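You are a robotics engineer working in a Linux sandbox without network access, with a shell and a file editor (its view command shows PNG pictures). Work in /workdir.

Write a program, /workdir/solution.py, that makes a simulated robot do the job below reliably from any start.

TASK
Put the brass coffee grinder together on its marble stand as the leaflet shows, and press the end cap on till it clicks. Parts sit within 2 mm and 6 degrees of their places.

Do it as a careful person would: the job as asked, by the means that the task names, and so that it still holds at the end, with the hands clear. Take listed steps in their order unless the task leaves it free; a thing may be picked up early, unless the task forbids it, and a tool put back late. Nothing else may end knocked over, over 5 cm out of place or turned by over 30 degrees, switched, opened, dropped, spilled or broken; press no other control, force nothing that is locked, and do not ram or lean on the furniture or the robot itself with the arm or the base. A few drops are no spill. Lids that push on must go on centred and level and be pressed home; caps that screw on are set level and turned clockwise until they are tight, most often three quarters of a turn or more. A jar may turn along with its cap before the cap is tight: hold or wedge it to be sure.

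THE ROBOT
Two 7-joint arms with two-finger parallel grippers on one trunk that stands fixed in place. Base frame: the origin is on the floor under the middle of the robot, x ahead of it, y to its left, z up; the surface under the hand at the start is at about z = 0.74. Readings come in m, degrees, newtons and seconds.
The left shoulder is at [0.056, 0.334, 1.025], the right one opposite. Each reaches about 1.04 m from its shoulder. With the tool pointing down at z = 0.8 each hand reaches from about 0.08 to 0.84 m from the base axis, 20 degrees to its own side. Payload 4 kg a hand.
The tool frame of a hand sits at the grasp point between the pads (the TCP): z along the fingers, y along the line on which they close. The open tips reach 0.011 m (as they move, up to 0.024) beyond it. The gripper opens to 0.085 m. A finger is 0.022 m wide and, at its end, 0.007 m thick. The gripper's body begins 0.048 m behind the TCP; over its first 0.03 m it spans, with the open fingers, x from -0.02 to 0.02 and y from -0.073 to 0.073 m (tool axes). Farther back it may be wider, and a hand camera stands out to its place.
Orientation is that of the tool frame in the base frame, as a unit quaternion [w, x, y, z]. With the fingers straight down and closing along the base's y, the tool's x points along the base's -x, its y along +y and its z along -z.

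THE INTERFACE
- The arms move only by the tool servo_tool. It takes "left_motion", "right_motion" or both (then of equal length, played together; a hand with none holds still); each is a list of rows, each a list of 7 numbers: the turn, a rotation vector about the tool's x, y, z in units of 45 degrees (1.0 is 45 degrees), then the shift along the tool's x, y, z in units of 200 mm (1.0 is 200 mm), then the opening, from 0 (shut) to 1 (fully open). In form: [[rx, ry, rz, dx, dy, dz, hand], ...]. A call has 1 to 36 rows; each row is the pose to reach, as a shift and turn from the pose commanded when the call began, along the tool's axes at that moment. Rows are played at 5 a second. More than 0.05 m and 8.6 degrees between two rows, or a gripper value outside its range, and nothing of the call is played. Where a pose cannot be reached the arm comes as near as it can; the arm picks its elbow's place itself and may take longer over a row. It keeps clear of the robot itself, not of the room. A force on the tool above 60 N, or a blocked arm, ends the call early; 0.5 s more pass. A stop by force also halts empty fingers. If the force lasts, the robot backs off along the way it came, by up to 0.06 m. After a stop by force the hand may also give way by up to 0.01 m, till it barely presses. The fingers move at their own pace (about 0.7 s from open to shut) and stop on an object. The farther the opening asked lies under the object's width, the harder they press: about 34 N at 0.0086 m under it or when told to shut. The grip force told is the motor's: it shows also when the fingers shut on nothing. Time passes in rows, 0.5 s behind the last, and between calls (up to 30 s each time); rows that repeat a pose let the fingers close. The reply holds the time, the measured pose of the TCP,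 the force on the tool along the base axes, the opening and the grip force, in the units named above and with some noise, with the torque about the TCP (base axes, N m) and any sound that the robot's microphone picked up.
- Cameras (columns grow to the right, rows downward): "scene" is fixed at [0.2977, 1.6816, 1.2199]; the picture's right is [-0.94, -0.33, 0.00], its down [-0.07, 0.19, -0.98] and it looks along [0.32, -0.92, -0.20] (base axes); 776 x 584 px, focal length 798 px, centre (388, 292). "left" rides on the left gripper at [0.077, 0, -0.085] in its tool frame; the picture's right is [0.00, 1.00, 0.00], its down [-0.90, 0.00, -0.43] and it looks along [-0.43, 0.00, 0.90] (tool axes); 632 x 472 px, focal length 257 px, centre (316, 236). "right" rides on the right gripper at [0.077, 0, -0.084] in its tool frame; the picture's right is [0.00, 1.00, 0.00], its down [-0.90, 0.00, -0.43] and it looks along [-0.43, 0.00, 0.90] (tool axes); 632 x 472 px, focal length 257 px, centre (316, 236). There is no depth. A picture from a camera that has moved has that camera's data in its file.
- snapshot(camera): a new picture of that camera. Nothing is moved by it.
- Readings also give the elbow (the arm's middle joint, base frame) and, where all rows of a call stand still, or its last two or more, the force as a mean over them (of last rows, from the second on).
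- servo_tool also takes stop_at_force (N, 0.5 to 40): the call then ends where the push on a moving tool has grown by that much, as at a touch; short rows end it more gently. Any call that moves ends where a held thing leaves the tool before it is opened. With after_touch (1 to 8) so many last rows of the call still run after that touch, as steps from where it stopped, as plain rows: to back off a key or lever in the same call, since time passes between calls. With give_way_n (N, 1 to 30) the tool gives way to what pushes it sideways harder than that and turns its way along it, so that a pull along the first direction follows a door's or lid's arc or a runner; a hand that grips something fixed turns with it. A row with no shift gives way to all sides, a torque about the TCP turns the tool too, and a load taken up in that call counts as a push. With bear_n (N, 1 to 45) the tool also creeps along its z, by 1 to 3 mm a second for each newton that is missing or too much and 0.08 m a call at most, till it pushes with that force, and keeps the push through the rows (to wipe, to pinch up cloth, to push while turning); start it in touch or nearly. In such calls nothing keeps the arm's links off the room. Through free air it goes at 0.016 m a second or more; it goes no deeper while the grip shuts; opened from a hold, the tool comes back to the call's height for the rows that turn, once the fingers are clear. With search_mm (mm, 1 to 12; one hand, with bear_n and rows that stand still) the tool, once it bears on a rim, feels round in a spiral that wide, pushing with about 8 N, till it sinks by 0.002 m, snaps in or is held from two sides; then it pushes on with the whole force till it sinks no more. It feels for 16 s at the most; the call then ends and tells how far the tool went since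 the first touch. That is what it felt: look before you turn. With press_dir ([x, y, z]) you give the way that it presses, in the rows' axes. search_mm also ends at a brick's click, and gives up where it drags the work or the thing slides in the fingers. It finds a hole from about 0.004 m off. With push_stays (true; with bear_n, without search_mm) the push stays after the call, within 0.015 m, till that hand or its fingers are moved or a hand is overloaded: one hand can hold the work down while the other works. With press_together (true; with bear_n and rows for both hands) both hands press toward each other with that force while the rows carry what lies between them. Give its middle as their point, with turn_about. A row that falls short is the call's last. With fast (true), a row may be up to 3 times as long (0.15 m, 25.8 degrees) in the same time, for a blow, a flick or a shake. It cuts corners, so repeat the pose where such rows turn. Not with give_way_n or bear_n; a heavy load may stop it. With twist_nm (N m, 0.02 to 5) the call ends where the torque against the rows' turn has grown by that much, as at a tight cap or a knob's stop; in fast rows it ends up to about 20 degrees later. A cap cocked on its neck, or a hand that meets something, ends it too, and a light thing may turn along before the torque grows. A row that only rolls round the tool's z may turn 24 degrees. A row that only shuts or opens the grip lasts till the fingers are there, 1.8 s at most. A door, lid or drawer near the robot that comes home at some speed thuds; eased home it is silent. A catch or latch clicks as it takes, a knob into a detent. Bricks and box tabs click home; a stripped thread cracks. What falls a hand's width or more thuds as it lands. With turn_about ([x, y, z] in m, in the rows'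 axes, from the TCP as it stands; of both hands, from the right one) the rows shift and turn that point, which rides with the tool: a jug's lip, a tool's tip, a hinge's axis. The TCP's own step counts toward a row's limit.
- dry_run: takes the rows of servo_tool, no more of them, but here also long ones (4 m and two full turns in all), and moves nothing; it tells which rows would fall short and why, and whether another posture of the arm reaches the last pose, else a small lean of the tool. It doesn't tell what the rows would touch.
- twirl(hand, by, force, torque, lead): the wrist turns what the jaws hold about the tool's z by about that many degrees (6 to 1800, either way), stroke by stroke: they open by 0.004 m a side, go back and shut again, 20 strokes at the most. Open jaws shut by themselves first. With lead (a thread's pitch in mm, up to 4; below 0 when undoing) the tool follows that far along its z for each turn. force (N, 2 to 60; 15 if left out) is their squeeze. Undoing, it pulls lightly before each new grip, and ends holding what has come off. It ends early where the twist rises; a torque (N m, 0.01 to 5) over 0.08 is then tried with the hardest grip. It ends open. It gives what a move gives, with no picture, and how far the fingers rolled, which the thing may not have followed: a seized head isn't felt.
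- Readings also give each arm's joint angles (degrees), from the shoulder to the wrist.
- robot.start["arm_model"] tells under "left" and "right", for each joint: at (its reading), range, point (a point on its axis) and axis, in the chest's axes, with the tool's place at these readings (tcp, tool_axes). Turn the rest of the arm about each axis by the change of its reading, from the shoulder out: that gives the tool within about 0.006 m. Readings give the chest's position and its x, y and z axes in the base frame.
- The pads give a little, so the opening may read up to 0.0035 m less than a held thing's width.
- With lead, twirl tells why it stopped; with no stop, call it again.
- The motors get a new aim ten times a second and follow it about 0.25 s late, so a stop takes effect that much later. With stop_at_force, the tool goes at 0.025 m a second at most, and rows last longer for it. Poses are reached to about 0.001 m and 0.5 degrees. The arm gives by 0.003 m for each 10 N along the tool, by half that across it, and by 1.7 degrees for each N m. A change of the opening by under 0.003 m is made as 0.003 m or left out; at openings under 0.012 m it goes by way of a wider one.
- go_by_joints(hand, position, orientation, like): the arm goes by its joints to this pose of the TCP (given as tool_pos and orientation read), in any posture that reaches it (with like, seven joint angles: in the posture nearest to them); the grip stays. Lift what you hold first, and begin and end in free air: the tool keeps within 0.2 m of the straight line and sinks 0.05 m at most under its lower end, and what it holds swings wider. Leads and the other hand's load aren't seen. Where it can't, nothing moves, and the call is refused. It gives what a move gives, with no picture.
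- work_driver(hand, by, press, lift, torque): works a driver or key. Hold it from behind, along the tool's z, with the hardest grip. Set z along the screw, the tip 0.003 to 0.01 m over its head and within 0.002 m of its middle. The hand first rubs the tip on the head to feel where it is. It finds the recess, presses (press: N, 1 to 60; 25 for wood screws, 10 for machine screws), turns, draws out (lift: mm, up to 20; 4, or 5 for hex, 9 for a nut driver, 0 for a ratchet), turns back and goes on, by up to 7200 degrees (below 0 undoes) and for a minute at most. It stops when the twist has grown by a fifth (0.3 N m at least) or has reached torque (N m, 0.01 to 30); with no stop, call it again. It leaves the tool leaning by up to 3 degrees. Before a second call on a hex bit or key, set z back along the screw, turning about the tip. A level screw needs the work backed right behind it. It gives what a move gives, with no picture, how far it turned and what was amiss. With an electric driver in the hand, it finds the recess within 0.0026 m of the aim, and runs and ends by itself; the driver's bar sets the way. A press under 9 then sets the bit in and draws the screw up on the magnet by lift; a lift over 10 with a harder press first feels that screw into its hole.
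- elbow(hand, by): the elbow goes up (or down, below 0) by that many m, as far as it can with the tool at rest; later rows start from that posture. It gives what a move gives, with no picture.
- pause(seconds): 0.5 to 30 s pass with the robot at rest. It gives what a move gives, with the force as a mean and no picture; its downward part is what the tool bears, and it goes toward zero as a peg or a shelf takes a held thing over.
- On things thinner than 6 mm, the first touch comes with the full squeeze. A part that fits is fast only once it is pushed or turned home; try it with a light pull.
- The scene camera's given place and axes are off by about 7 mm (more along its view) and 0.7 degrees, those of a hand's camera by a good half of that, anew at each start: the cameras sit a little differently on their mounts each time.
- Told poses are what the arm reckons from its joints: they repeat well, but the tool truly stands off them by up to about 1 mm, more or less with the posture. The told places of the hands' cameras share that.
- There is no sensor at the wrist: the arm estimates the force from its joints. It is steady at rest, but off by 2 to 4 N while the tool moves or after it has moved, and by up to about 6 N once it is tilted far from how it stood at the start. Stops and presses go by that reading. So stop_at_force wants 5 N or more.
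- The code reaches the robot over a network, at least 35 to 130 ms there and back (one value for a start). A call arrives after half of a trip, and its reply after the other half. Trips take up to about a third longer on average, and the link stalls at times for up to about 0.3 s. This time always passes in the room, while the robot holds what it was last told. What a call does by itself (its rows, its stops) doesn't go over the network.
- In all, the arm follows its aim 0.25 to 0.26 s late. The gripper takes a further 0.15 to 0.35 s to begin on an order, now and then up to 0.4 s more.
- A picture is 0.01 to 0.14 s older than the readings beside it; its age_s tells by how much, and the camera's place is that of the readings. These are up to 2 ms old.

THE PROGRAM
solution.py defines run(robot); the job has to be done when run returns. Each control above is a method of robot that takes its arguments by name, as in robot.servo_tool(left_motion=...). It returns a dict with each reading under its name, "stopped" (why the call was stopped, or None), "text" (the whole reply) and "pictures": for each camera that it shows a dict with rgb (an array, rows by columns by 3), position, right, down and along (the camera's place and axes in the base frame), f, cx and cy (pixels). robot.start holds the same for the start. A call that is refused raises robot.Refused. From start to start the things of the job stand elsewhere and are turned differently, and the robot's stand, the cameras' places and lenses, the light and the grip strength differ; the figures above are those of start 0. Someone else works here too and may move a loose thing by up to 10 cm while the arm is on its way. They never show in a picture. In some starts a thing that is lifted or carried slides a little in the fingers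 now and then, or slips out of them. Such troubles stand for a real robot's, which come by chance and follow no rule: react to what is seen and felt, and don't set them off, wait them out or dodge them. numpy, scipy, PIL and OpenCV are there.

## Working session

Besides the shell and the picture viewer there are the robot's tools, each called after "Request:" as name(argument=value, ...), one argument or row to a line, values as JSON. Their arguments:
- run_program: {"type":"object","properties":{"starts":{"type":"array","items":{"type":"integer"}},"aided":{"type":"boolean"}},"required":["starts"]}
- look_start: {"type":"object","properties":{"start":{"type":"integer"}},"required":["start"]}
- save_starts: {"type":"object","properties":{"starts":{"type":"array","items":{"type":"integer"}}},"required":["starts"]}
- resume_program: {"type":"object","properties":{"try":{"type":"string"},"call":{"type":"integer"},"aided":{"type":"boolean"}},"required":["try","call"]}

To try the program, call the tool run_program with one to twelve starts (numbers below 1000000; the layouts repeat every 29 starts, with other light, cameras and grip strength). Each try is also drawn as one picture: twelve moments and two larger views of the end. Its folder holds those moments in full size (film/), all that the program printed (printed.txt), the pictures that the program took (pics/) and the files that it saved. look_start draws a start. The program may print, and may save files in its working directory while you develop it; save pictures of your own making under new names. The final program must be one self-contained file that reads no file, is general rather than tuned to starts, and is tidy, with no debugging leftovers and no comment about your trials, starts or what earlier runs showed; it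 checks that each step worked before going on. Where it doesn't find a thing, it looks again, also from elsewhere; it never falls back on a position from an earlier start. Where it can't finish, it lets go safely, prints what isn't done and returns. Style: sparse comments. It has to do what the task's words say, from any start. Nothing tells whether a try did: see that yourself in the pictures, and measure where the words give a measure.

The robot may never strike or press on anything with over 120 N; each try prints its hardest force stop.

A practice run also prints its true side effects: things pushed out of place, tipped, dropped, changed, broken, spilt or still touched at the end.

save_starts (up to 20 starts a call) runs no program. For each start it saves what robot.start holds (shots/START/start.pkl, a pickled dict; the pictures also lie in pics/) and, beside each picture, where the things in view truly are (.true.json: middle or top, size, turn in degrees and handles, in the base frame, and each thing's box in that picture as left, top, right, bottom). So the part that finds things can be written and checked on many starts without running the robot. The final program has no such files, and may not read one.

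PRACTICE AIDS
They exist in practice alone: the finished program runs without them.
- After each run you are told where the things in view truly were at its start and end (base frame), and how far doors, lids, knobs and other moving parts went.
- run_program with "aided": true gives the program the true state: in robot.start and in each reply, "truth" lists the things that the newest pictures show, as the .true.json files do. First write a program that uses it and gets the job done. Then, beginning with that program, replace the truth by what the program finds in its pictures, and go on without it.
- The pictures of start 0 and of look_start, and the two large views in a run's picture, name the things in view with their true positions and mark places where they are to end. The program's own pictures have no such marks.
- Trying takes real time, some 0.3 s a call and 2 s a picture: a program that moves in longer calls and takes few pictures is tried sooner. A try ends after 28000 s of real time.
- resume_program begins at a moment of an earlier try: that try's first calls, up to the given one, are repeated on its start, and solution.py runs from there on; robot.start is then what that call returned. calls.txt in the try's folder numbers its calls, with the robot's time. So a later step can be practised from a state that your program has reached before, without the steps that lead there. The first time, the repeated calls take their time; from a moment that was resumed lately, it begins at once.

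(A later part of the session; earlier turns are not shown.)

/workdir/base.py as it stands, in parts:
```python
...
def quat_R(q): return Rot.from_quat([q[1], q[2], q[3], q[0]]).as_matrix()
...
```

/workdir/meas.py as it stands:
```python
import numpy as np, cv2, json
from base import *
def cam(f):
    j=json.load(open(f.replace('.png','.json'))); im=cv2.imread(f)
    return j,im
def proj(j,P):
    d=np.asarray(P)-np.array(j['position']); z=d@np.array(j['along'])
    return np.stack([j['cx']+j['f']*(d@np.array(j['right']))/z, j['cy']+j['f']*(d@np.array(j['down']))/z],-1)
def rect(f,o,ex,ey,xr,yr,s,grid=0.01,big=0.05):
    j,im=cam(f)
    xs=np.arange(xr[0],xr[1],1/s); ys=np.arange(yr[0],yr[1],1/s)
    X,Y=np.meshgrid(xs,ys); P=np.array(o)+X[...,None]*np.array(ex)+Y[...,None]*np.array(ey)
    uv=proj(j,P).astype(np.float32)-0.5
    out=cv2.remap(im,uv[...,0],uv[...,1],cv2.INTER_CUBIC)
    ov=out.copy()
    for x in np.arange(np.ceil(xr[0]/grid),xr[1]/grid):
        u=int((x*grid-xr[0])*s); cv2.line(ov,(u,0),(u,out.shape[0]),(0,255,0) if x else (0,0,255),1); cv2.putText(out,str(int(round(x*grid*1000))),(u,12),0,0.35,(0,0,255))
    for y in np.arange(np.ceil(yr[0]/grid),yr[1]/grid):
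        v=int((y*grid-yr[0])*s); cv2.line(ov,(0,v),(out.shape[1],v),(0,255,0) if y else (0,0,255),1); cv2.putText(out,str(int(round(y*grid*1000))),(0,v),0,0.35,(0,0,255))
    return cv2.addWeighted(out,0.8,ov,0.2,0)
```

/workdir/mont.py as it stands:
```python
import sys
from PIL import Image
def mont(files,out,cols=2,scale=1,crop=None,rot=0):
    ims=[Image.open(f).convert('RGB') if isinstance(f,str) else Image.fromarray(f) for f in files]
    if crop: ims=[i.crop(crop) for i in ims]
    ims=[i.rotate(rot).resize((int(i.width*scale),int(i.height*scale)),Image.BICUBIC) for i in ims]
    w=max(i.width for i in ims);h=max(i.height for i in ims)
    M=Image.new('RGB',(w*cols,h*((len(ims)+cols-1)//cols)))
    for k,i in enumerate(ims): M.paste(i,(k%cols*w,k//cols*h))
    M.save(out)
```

View /tmp/a.png

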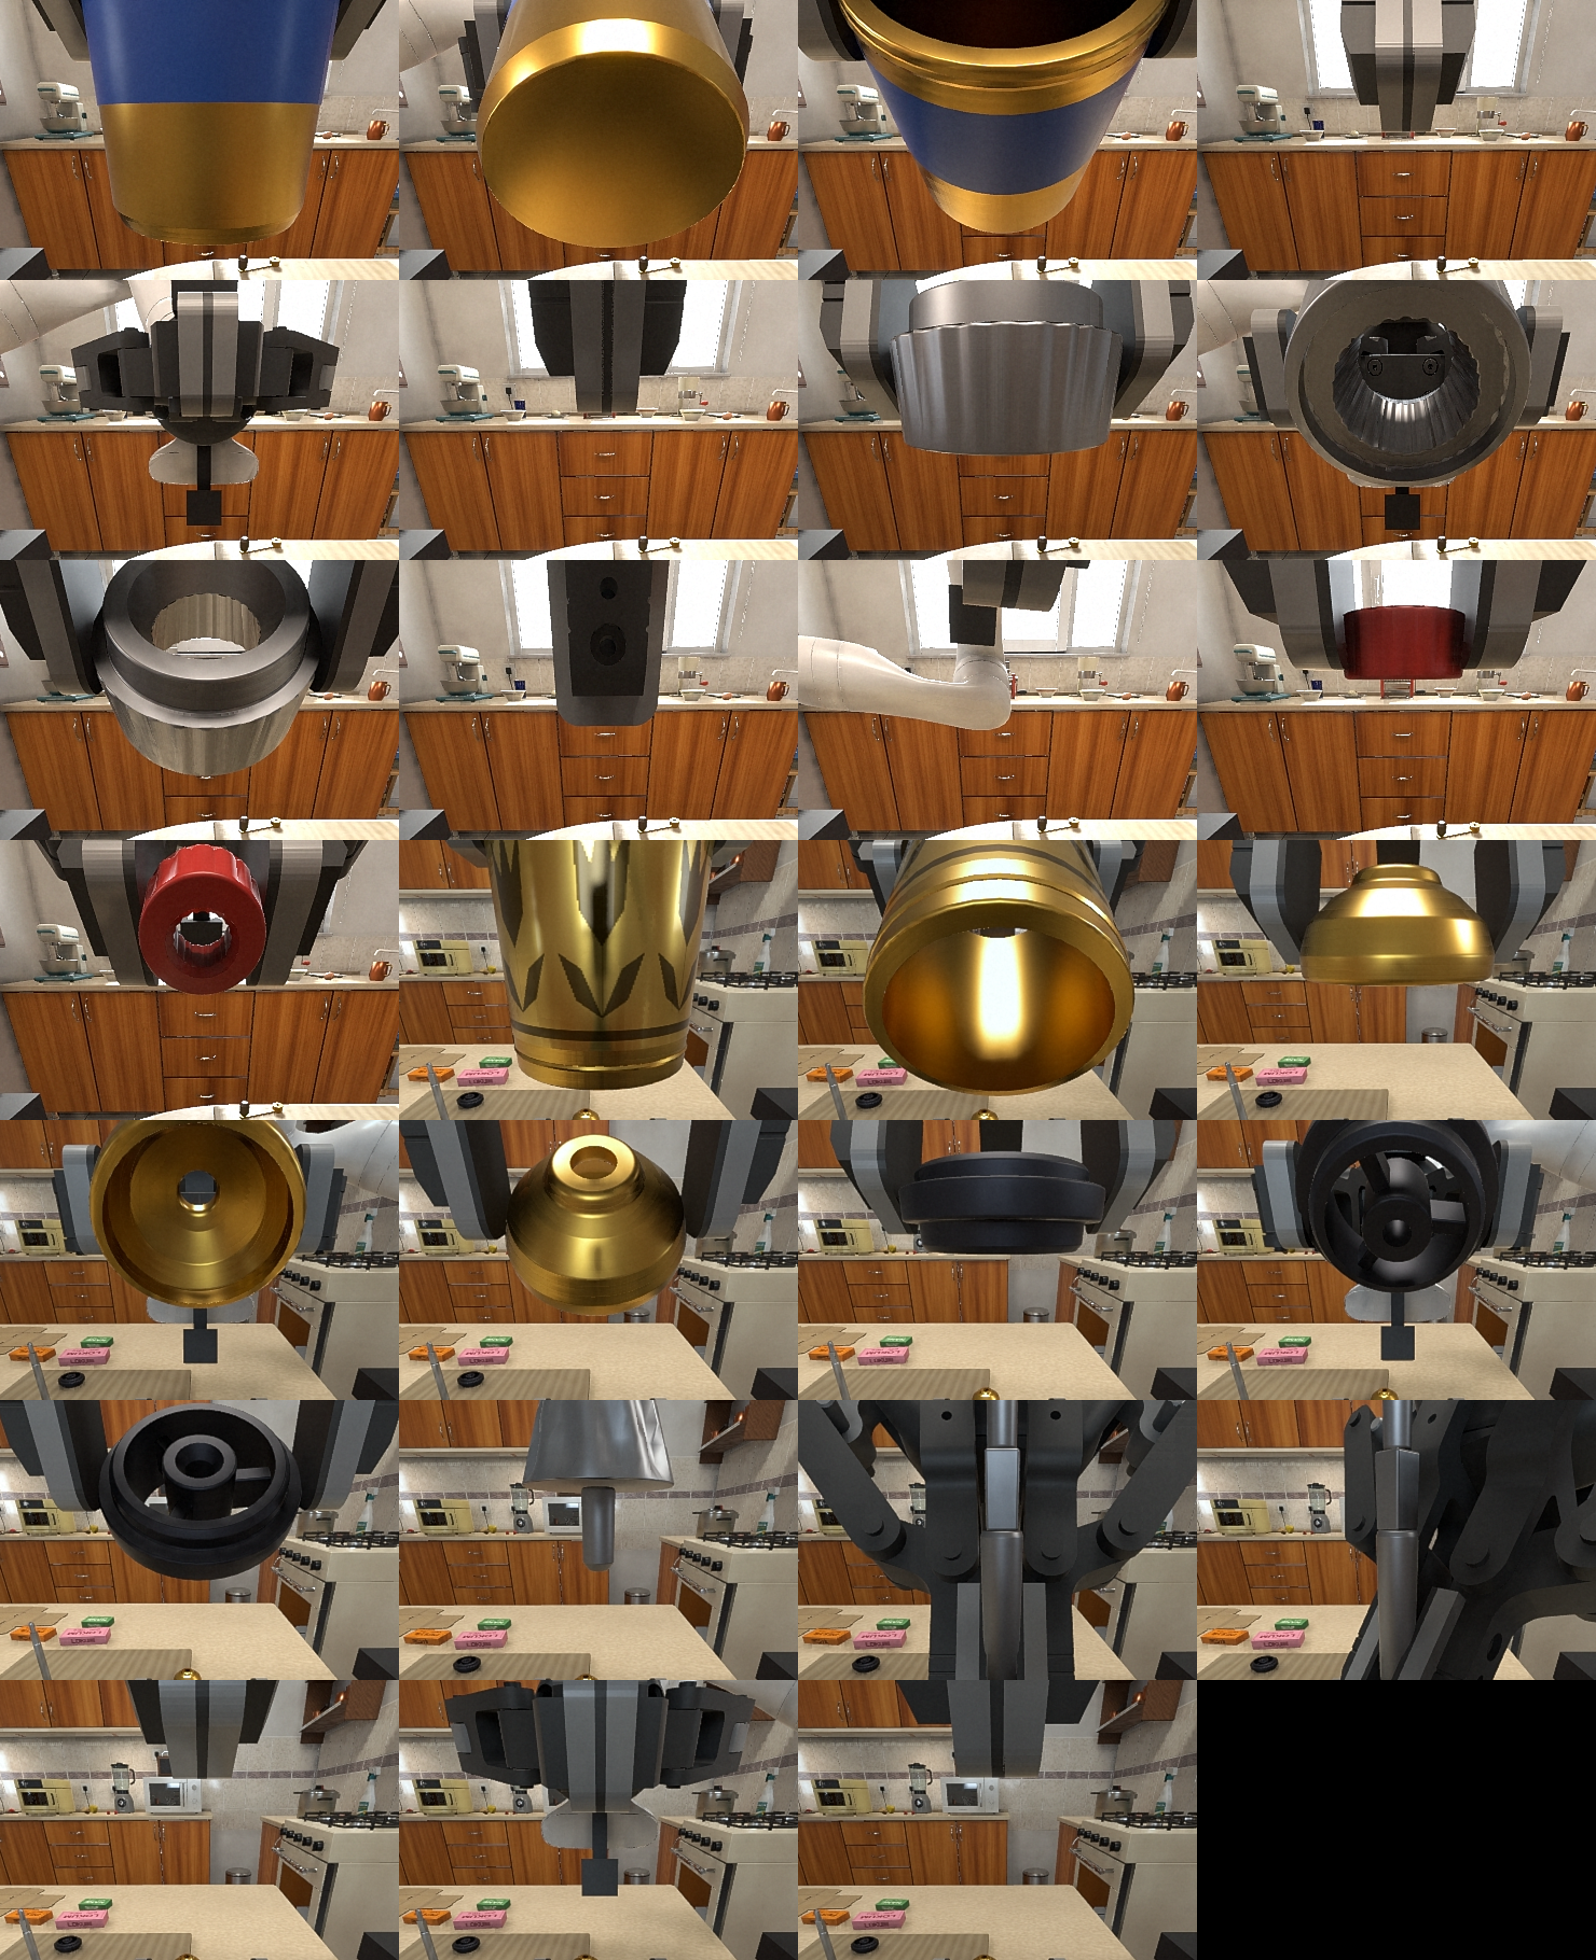

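View /tmp/b.png

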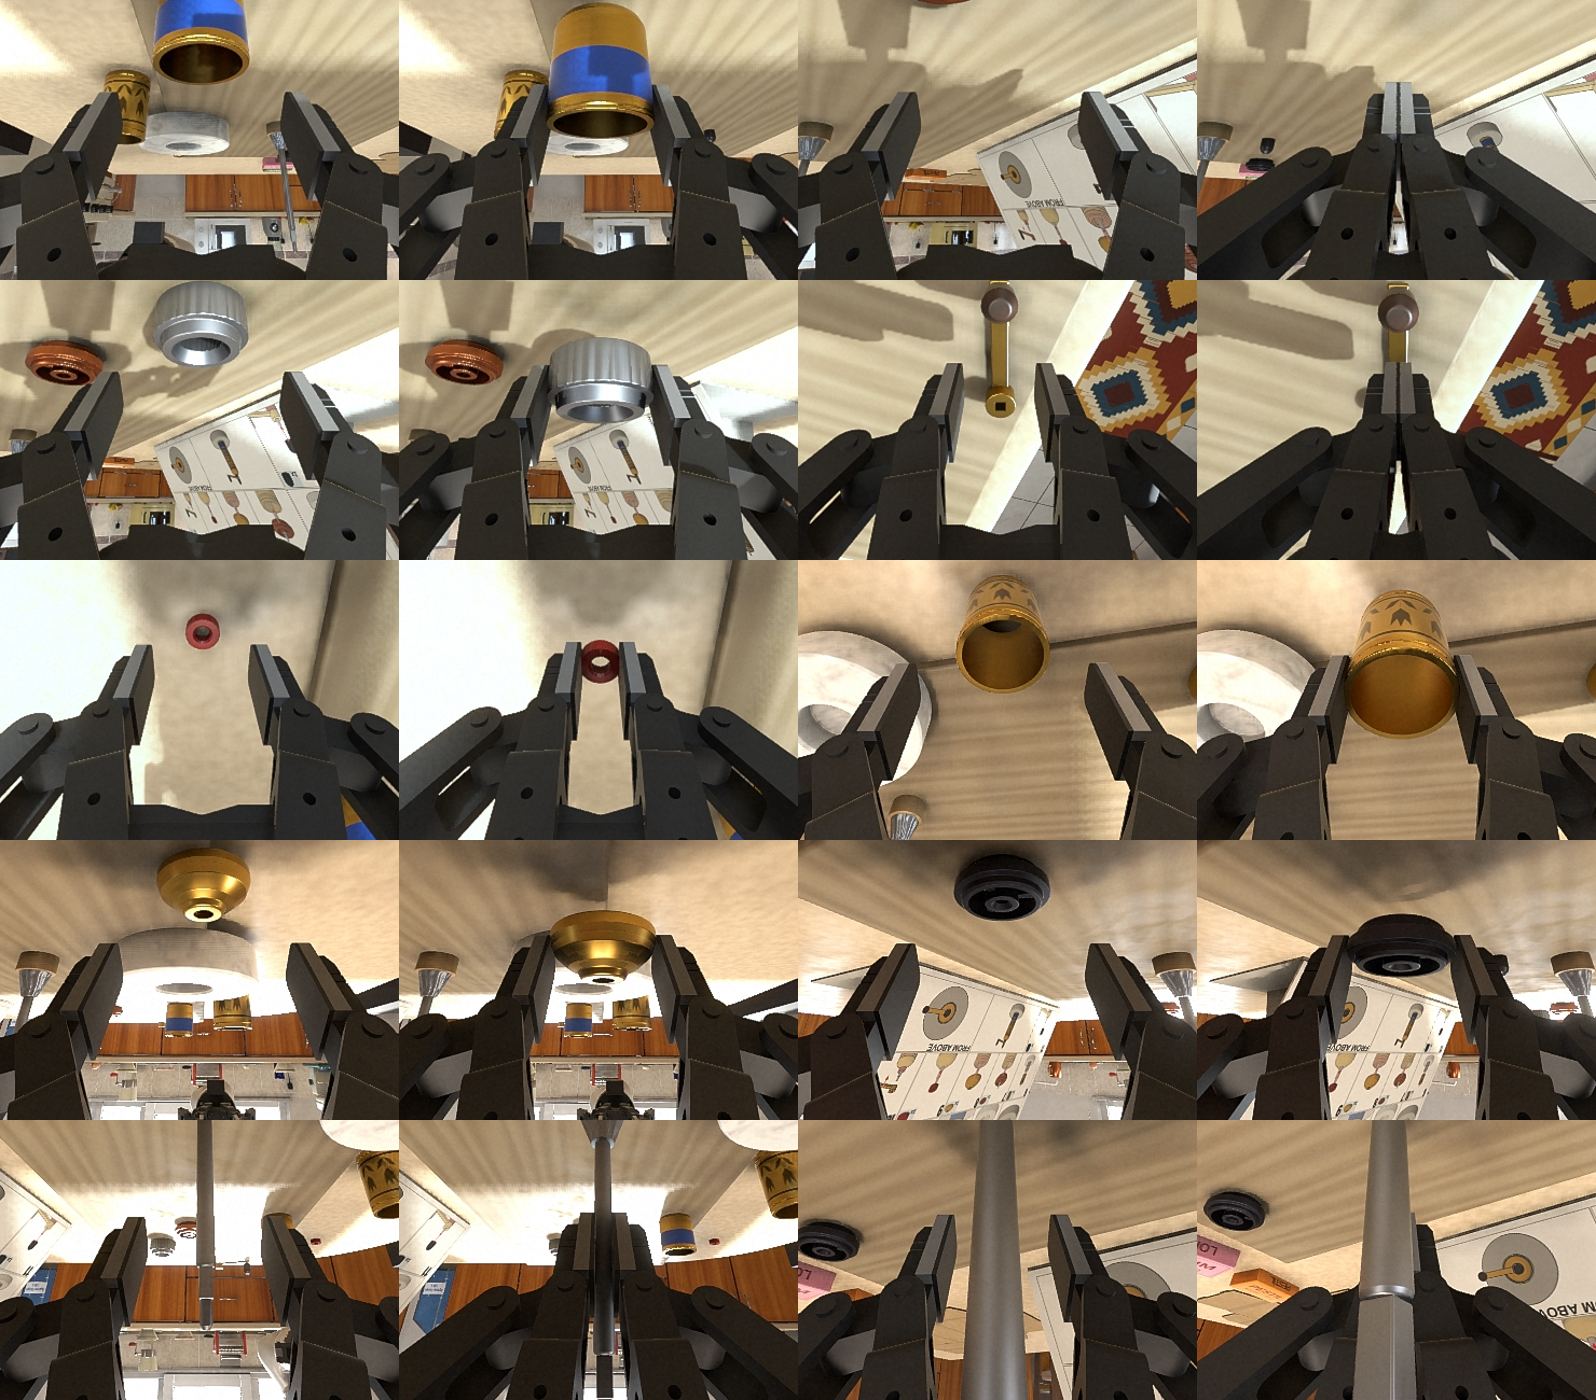

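```bash
cd /workdir; cat > t2.py <<'E'
from meas import *
import pickle
log=pickle.load(open('runs/008_start1/log3.pkl','rb'))
def rect2(l,xr,yr,s=12000,grid=0.002,sh=(0,0,0)):
    j=l[3]; im=j['rgb'][...,::-1].copy(); c=l[4]+l[5]@l[8]+sh; Rp=l[5]@l[9]
    ez=Rp[:,2]; v=c-j['position']; ex=np.cross(v,ez); ex/=np.linalg.norm(ex)
    xs=np.arange(xr[0],xr[1],1/s); ys=np.arange(yr[0],yr[1],1/s)
    X,Y=np.meshgrid(xs,ys); P=c+X[...,None]*ex-Y[...,None]*ez
    uv=proj(j,P).astype(np.float32)-0.5
    out=cv2.remap(im,uv[...,0],uv[...,1],cv2.INTER_CUBIC); out=(255*(out/255)**0.7).astype(np.uint8)
    ov=out.copy()
    for x in np.arange(np.ceil(xr[0]/grid),xr[1]/grid):
        u=int((x*grid-xr[0])*s); cv2.line(ov,(u,0),(u,out.shape[0]),(0,255,0) if x else (0,0,255),1)
        if x%2==0: cv2.putText(out,str(int(round(x*grid*1000))),(u,12),0,0.35,(0,0,255))
    for y in np.arange(np.ceil(yr[0]/grid),yr[1]/grid):
        w=int((y*grid-yr[0])*s); cv2.line(ov,(0,w),(out.shape[1],w),(0,255,0) if y else (0,0,255),1); cv2.putText(out,str(-int(round(y*grid*1000))),(0,w),0,0.35,(0,0,255))
    print(l[0],'cam rel',(Rp.T@-v*1000).round(1))
    return cv2.addWeighted(out,0.85,ov,0.15,0)
ims=[rect2(log[i],(-0.03,0.03),(-0.018,0.018)) for i in (12,29,34,21)]+[rect2(log[39],(-0.03,0.03),(0.044,0.080)),rect2(log[40],(-0.03,0.03),(-0.082,-0.046))]
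ims=[i[:430,:720] for i in ims]
cv2.imwrite('/tmp/a.png',np.vstack([np.hstack(ims[:2]),np.hstack(ims[2:4]),np.hstack(ims[4:])]))
E
python3 t2.py
```

```text
burr ring 0 0 0 cam rel [ 37.7 -64.3  -1.3]
domed lid 0 0 0 cam rel [ 1.1 73.   1.9]
black bearing 0 0 0 cam rel [39.4 63.4  1.1]
red collar 0 0 0 cam rel [  0.6 -56.1  -0. ]
burr spindle 0 0.06 0 cam rel [  1.8  54.3 -57.5]
burr spindle 0 -0.06 0 cam rel [ 2.2 54.6 61.1]
```

View /tmp/a.png

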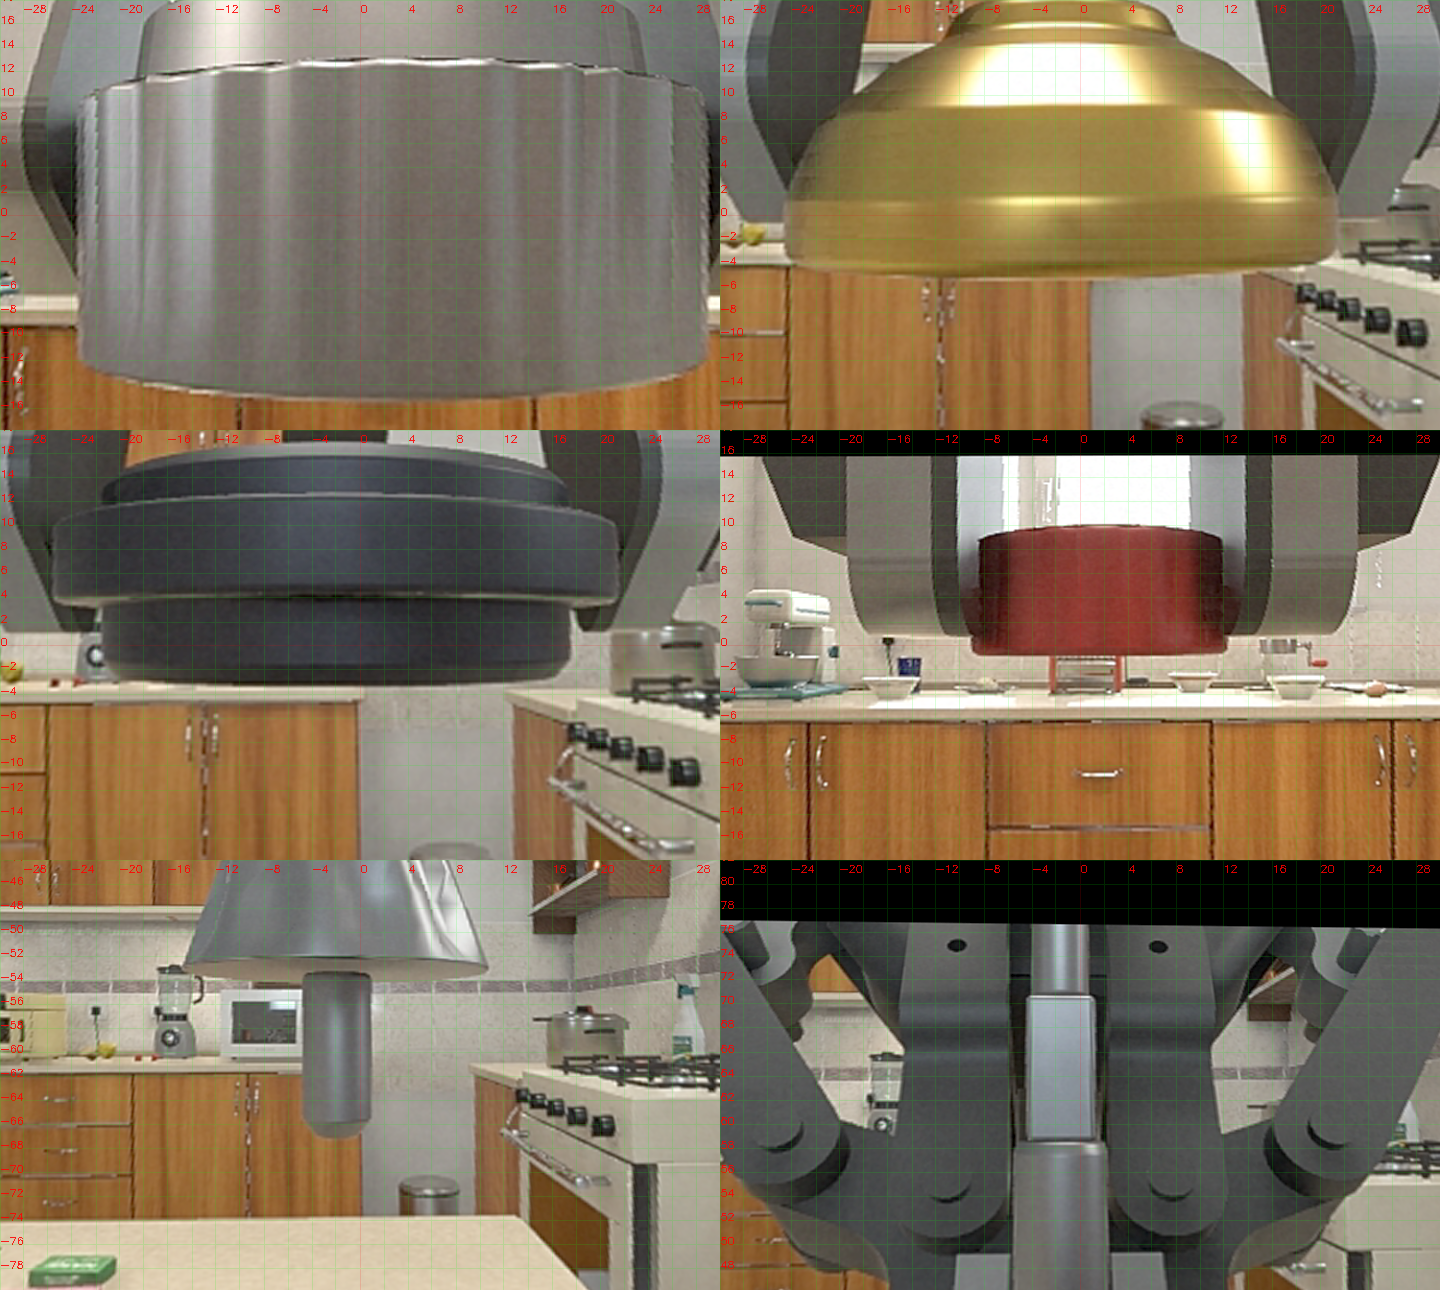

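```bash
cd /workdir; python3 -c "
from mont import *
import pickle, numpy as np
ims=[pickle.load(open(f'shots/{s}/start.pkl','rb'))['pictures']['right']['rgb'] for s in (3,13)]
ims.append(np.array(Image.open('runs/005_start1/pics/016_right.png'))[...,:3]);ims.append(np.array(Image.open('runs/005_start1/pics/013_right.png'))[...,:3])
ims=[(255*(i/255)**0.55).astype(np.uint8) for i in ims]
mont(ims,'/tmp/a.png',2,2.0,(116,250,516,472))
"
```

```text
(no output)
```

View /tmp/a.png

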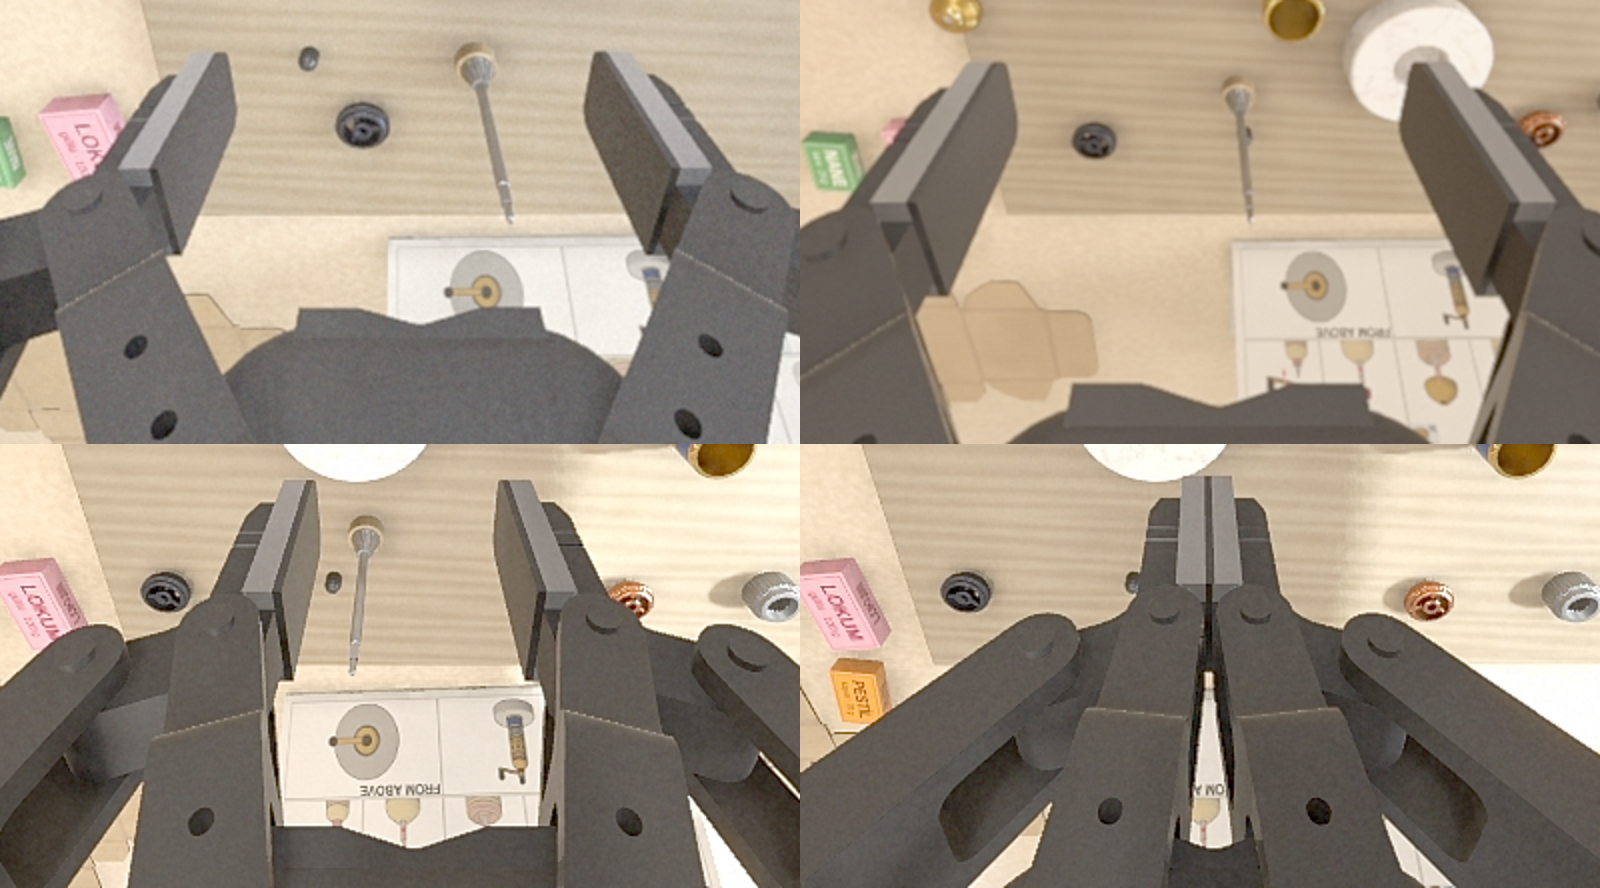

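```bash
cd /workdir; cat > t3.py <<'E'
from base import *
np.set_printoptions(precision=1,suppress=True,linewidth=150)
for s in range(0,40,2):
    d=pickle.load(open(f'shots/{s}/start.pkl','rb'))
    o=[]
    for h in('left','right'):
        p=np.array(d[h+'_tool_pos']);R=quat_R(d[h+'_orientation']);c=d['pictures'][h]
        o+=[R.T@(c['position']-p)*1000,(R.T@c['along'])*100,c['f'],c['rgb'].shape[:2]]
    print(s,*o,d['pictures']['scene']['f'])
E
python3 t3.py
```

```text
0 [ 78.2   1.  -84.8] [-42.9  -0.   90.3] 257.0 (472, 632) [ 77.3   0.5 -84.1] [-43.    0.1  90.3] 257.0 (472, 632) 798.4
2 [ 78.4  -1.  -85.1] [-43.1   0.   90.2] 257.0 (472, 632) [ 77.4   0.1 -83.7] [-43.2   0.   90.2] 257.0 (472, 632) 802.3
4 [ 76.1   0.9 -84.9] [-43.    0.   90.3] 257.0 (472, 632) [ 76.5   0.2 -84.4] [-43.   -0.   90.3] 257.0 (472, 632) 802.3
6 [ 75.1   0.1 -85. ] [-43.   -0.   90.3] 257.0 (472, 632) [ 76.   -0.4 -84.2] [-43.   -0.1  90.3] 257.0 (472, 632) 660.8
8 [ 78.3  -1.2 -85.1] [-43.1   0.   90.3] 257.0 (472, 632) [ 77.7  -0.4 -83.8] [-43.1   0.1  90.2] 257.0 (472, 632) 420.0
10 [ 74.9   0.6 -84.8] [-42.8  -0.1  90.4] 257.0 (472, 632) [ 76.1   0.2 -83.9] [-42.9  -0.1  90.3] 257.0 (472, 632) 679.4
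12 [ 78.3  -1.4 -85.3] [-43.    0.1  90.3] 257.0 (472, 632) [ 77.6  -0.  -83.9] [-42.9  -0.   90.3] 257.0 (472, 632) 422.6
14 [ 77.9   1.5 -85.2] [-42.9  -0.   90.3] 257.0 (472, 632) [ 76.9   1.1 -84.1] [-42.8  -0.1  90.4] 257.0 (472, 632) 696.4
16 [ 78.1  -1.3 -84.8] [-42.9   0.1  90.3] 257.0 (472, 632) [ 77.5   0.1 -84.1] [-42.9  -0.1  90.3] 257.0 (472, 632) 756.0
18 [ 76.8   1.6 -84.8] [-43.   -0.1  90.3] 257.0 (472, 632) [ 76.2   0.3 -84. ] [-42.8   0.   90.4] 257.0 (472, 632) 657.4
20 [ 75.   -0.5 -84.9] [-43.    0.1  90.3] 257.0 (472, 632) [ 76.3  -0.9 -84.4] [-43.    0.1  90.3] 257.0 (472, 632) 802.3
22 [ 75.6  -1.5 -85.1] [-43.1   0.2  90.2] 257.0 (472, 632) [ 77.3  -0.4 -83.5] [-43.    0.2  90.3] 257.0 (472, 632) 802.3
24 [ 77.3  -1.4 -84.7] [-43.    0.   90.3] 257.0 (472, 632) [ 77.1  -0.4 -84.2] [-42.9   0.1  90.3] 257.0 (472, 632) 630.5
26 [ 77.9   1.8 -85. ] [-43.   -0.   90.3] 257.0 (472, 632) [ 76.9   0.7 -84. ] [-43.   -0.   90.3] 257.0 (472, 632) 665.6
28 [ 76.8   2.3 -85. ] [-42.9   0.   90.3] 257.0 (472, 632) [ 76.4   0.5 -84. ] [-42.8  -0.   90.4] 257.0 (472, 632) 683.4
30 [ 75.8  -0.7 -85. ] [-43.    0.1  90.3] 257.0 (472, 632) [ 76.8  -0.5 -84.4] [-42.9   0.1  90.3] 257.0 (472, 632) 632.0
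32 [ 78.5  -0.8 -85. ] [-43.1   0.1  90.2] 257.0 (472, 632) [ 77.7   0.4 -83.9] [-43.    0.1  90.3] 257.0 (472, 632) 653.5
34 [ 77.2   1.3 -85. ] [-42.8   0.1  90.4] 257.0 (472, 632) [ 76.7   0.6 -83.9] [-42.8   0.   90.4] 257.0 (472, 632) 666.8
36 [ 75.    0.7 -85.1] [-43.1  -0.   90.2] 257.0 (472, 632) [ 76.5  -0.4 -84. ] [-43.1   0.   90.2] 257.0 (472, 632) 638.3
38 [ 78.1  -0.7 -85. ] [-42.9  -0.3  90.3] 257.0 (472, 632) [ 77.5  -0.3 -84.1] [-42.8  -0.1  90.4] 257.0 (472, 632) 652.8
```

```bash
cd /workdir; cat > t4.py <<'E'
from base import *
from mont import mont
np.set_printoptions(precision=1,suppress=True,linewidth=150)
log=pickle.load(open('runs/008_start1/log3.pkl','rb'))
for l in log:
    if l[1]==l[2]:
        c=l[3]; R=l[5]; print(l[0],l[1],R.T@(c['position']-l[4])*1000,R.T@c['along']*1000,R.T@c['right']*1000,c['age_s'])
ims=[]
for s in range(40):
    d=pickle.load(open(f'shots/{s}/start.pkl','rb'))
    for h in('left','right'): ims.append(d['pictures'][h]['rgb'])
g=np.array([i.max(2)<90 for i in ims]).mean(0)
cv2.imwrite('/tmp/a.png',cv2.resize((g*255).astype(np.uint8),None,fx=2,fy=2))
i=ims[7]
cv2.imwrite('/tmp/b.png',cv2.resize((255*(i[260:472,316:632,::-1]/255)**0.55).astype(np.uint8),None,fx=5,fy=5,interpolation=cv2.INTER_CUBIC))
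E
python3 t4.py
```

```text
grinder cup pre left [ 77.5   1.4 -84.3] [-428.6   -0.3  903.5] [   0.5 1000.     0.6] 0.052
grinder cup held left [ 77.4   1.7 -83.8] [-430.6   -0.6  902.6] [   0.6 1000.     1. ] 0.023
copper bearing pre left [ 78.2   0.4 -83.5] [-426.8    0.6  904.3] [   0.3 1000.    -0.4] 0.038
copper bearing held left [ 77.3   1.4 -83.9] [-429.3    1.8  903.1] [  -0.7 1000.    -2.3] 0.023
burr ring pre left [ 77.5   0.6 -83.6] [-427.2    0.7  904.2] [ -0.  999.9  -0.8] 0.035
burr ring held left [ 76.9   1.2 -83.1] [-429.2    1.2  903.2] [   0.8 1000.    -0.9] 0.052
grinder crank pre left [ 77.4  -1.1 -83.8] [-431.     0.4  902.3] [  0.7 999.9  -0.1] 0.049
grinder crank held left [ 76.8  -0.5 -84.4] [-430.     0.3  902.8] [  -0.9 1000.    -0.7] 0.026
red collar pre left [ 77.5   1.4 -84.4] [-428.8    0.6  903.4] [   0.1 1000.    -0.7] 0.046
red collar held left [ 77.7   1.5 -84.2] [-428.9   -0.7  903.3] [   0.  1000.     0.8] 0.02
grinder barrel pre right [ 76.   -0.4 -84.4] [-429.7    2.4  902.9] [   1.  1000.    -2.3] 0.044
grinder barrel held right [ 76.5  -0.3 -84.1] [-430.9    0.9  902.4] [   0.2 1000.1   -0.9] 0.019
domed lid pre right [ 77.7   0.3 -84.4] [-431.7   -1.   902. ] [  -0.2 1000.     1.1] 0.03
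domed lid held right [ 77.7  -0.4 -84.3] [-431.9    0.5  901.9] [   0.9 1000.    -0.1] 0.041
black bearing pre right [ 77.6  -0.8 -84.3] [-431.5    1.9  902.1] [   1.1 1000.    -1.6] 0.035
black bearing held right [ 77.5  -0.6 -84.3] [-432.2    0.4  901.8] [   0.4 1000.    -0.4] 0.043
burr spindle pre right [ 77.6  -0.3 -84.2] [-431.9    1.2  901.9] [  -0.1 1000.    -1.4] 0.047
burr spindle held right [ 77.5  -0.3 -84.5] [-431.7    0.4  902.1] [   0.3 1000.    -0.2] 0.034
end cap pre right [ 76.6  -0.2 -83.8] [-427.1   -0.4  904.2] [  -0.1 1000.     0.5] 0.025
end cap held right [ 76.5  -0.1 -84. ] [-428.3    0.6  903.6] [   0.7 1000.    -0.4] 0.025
```

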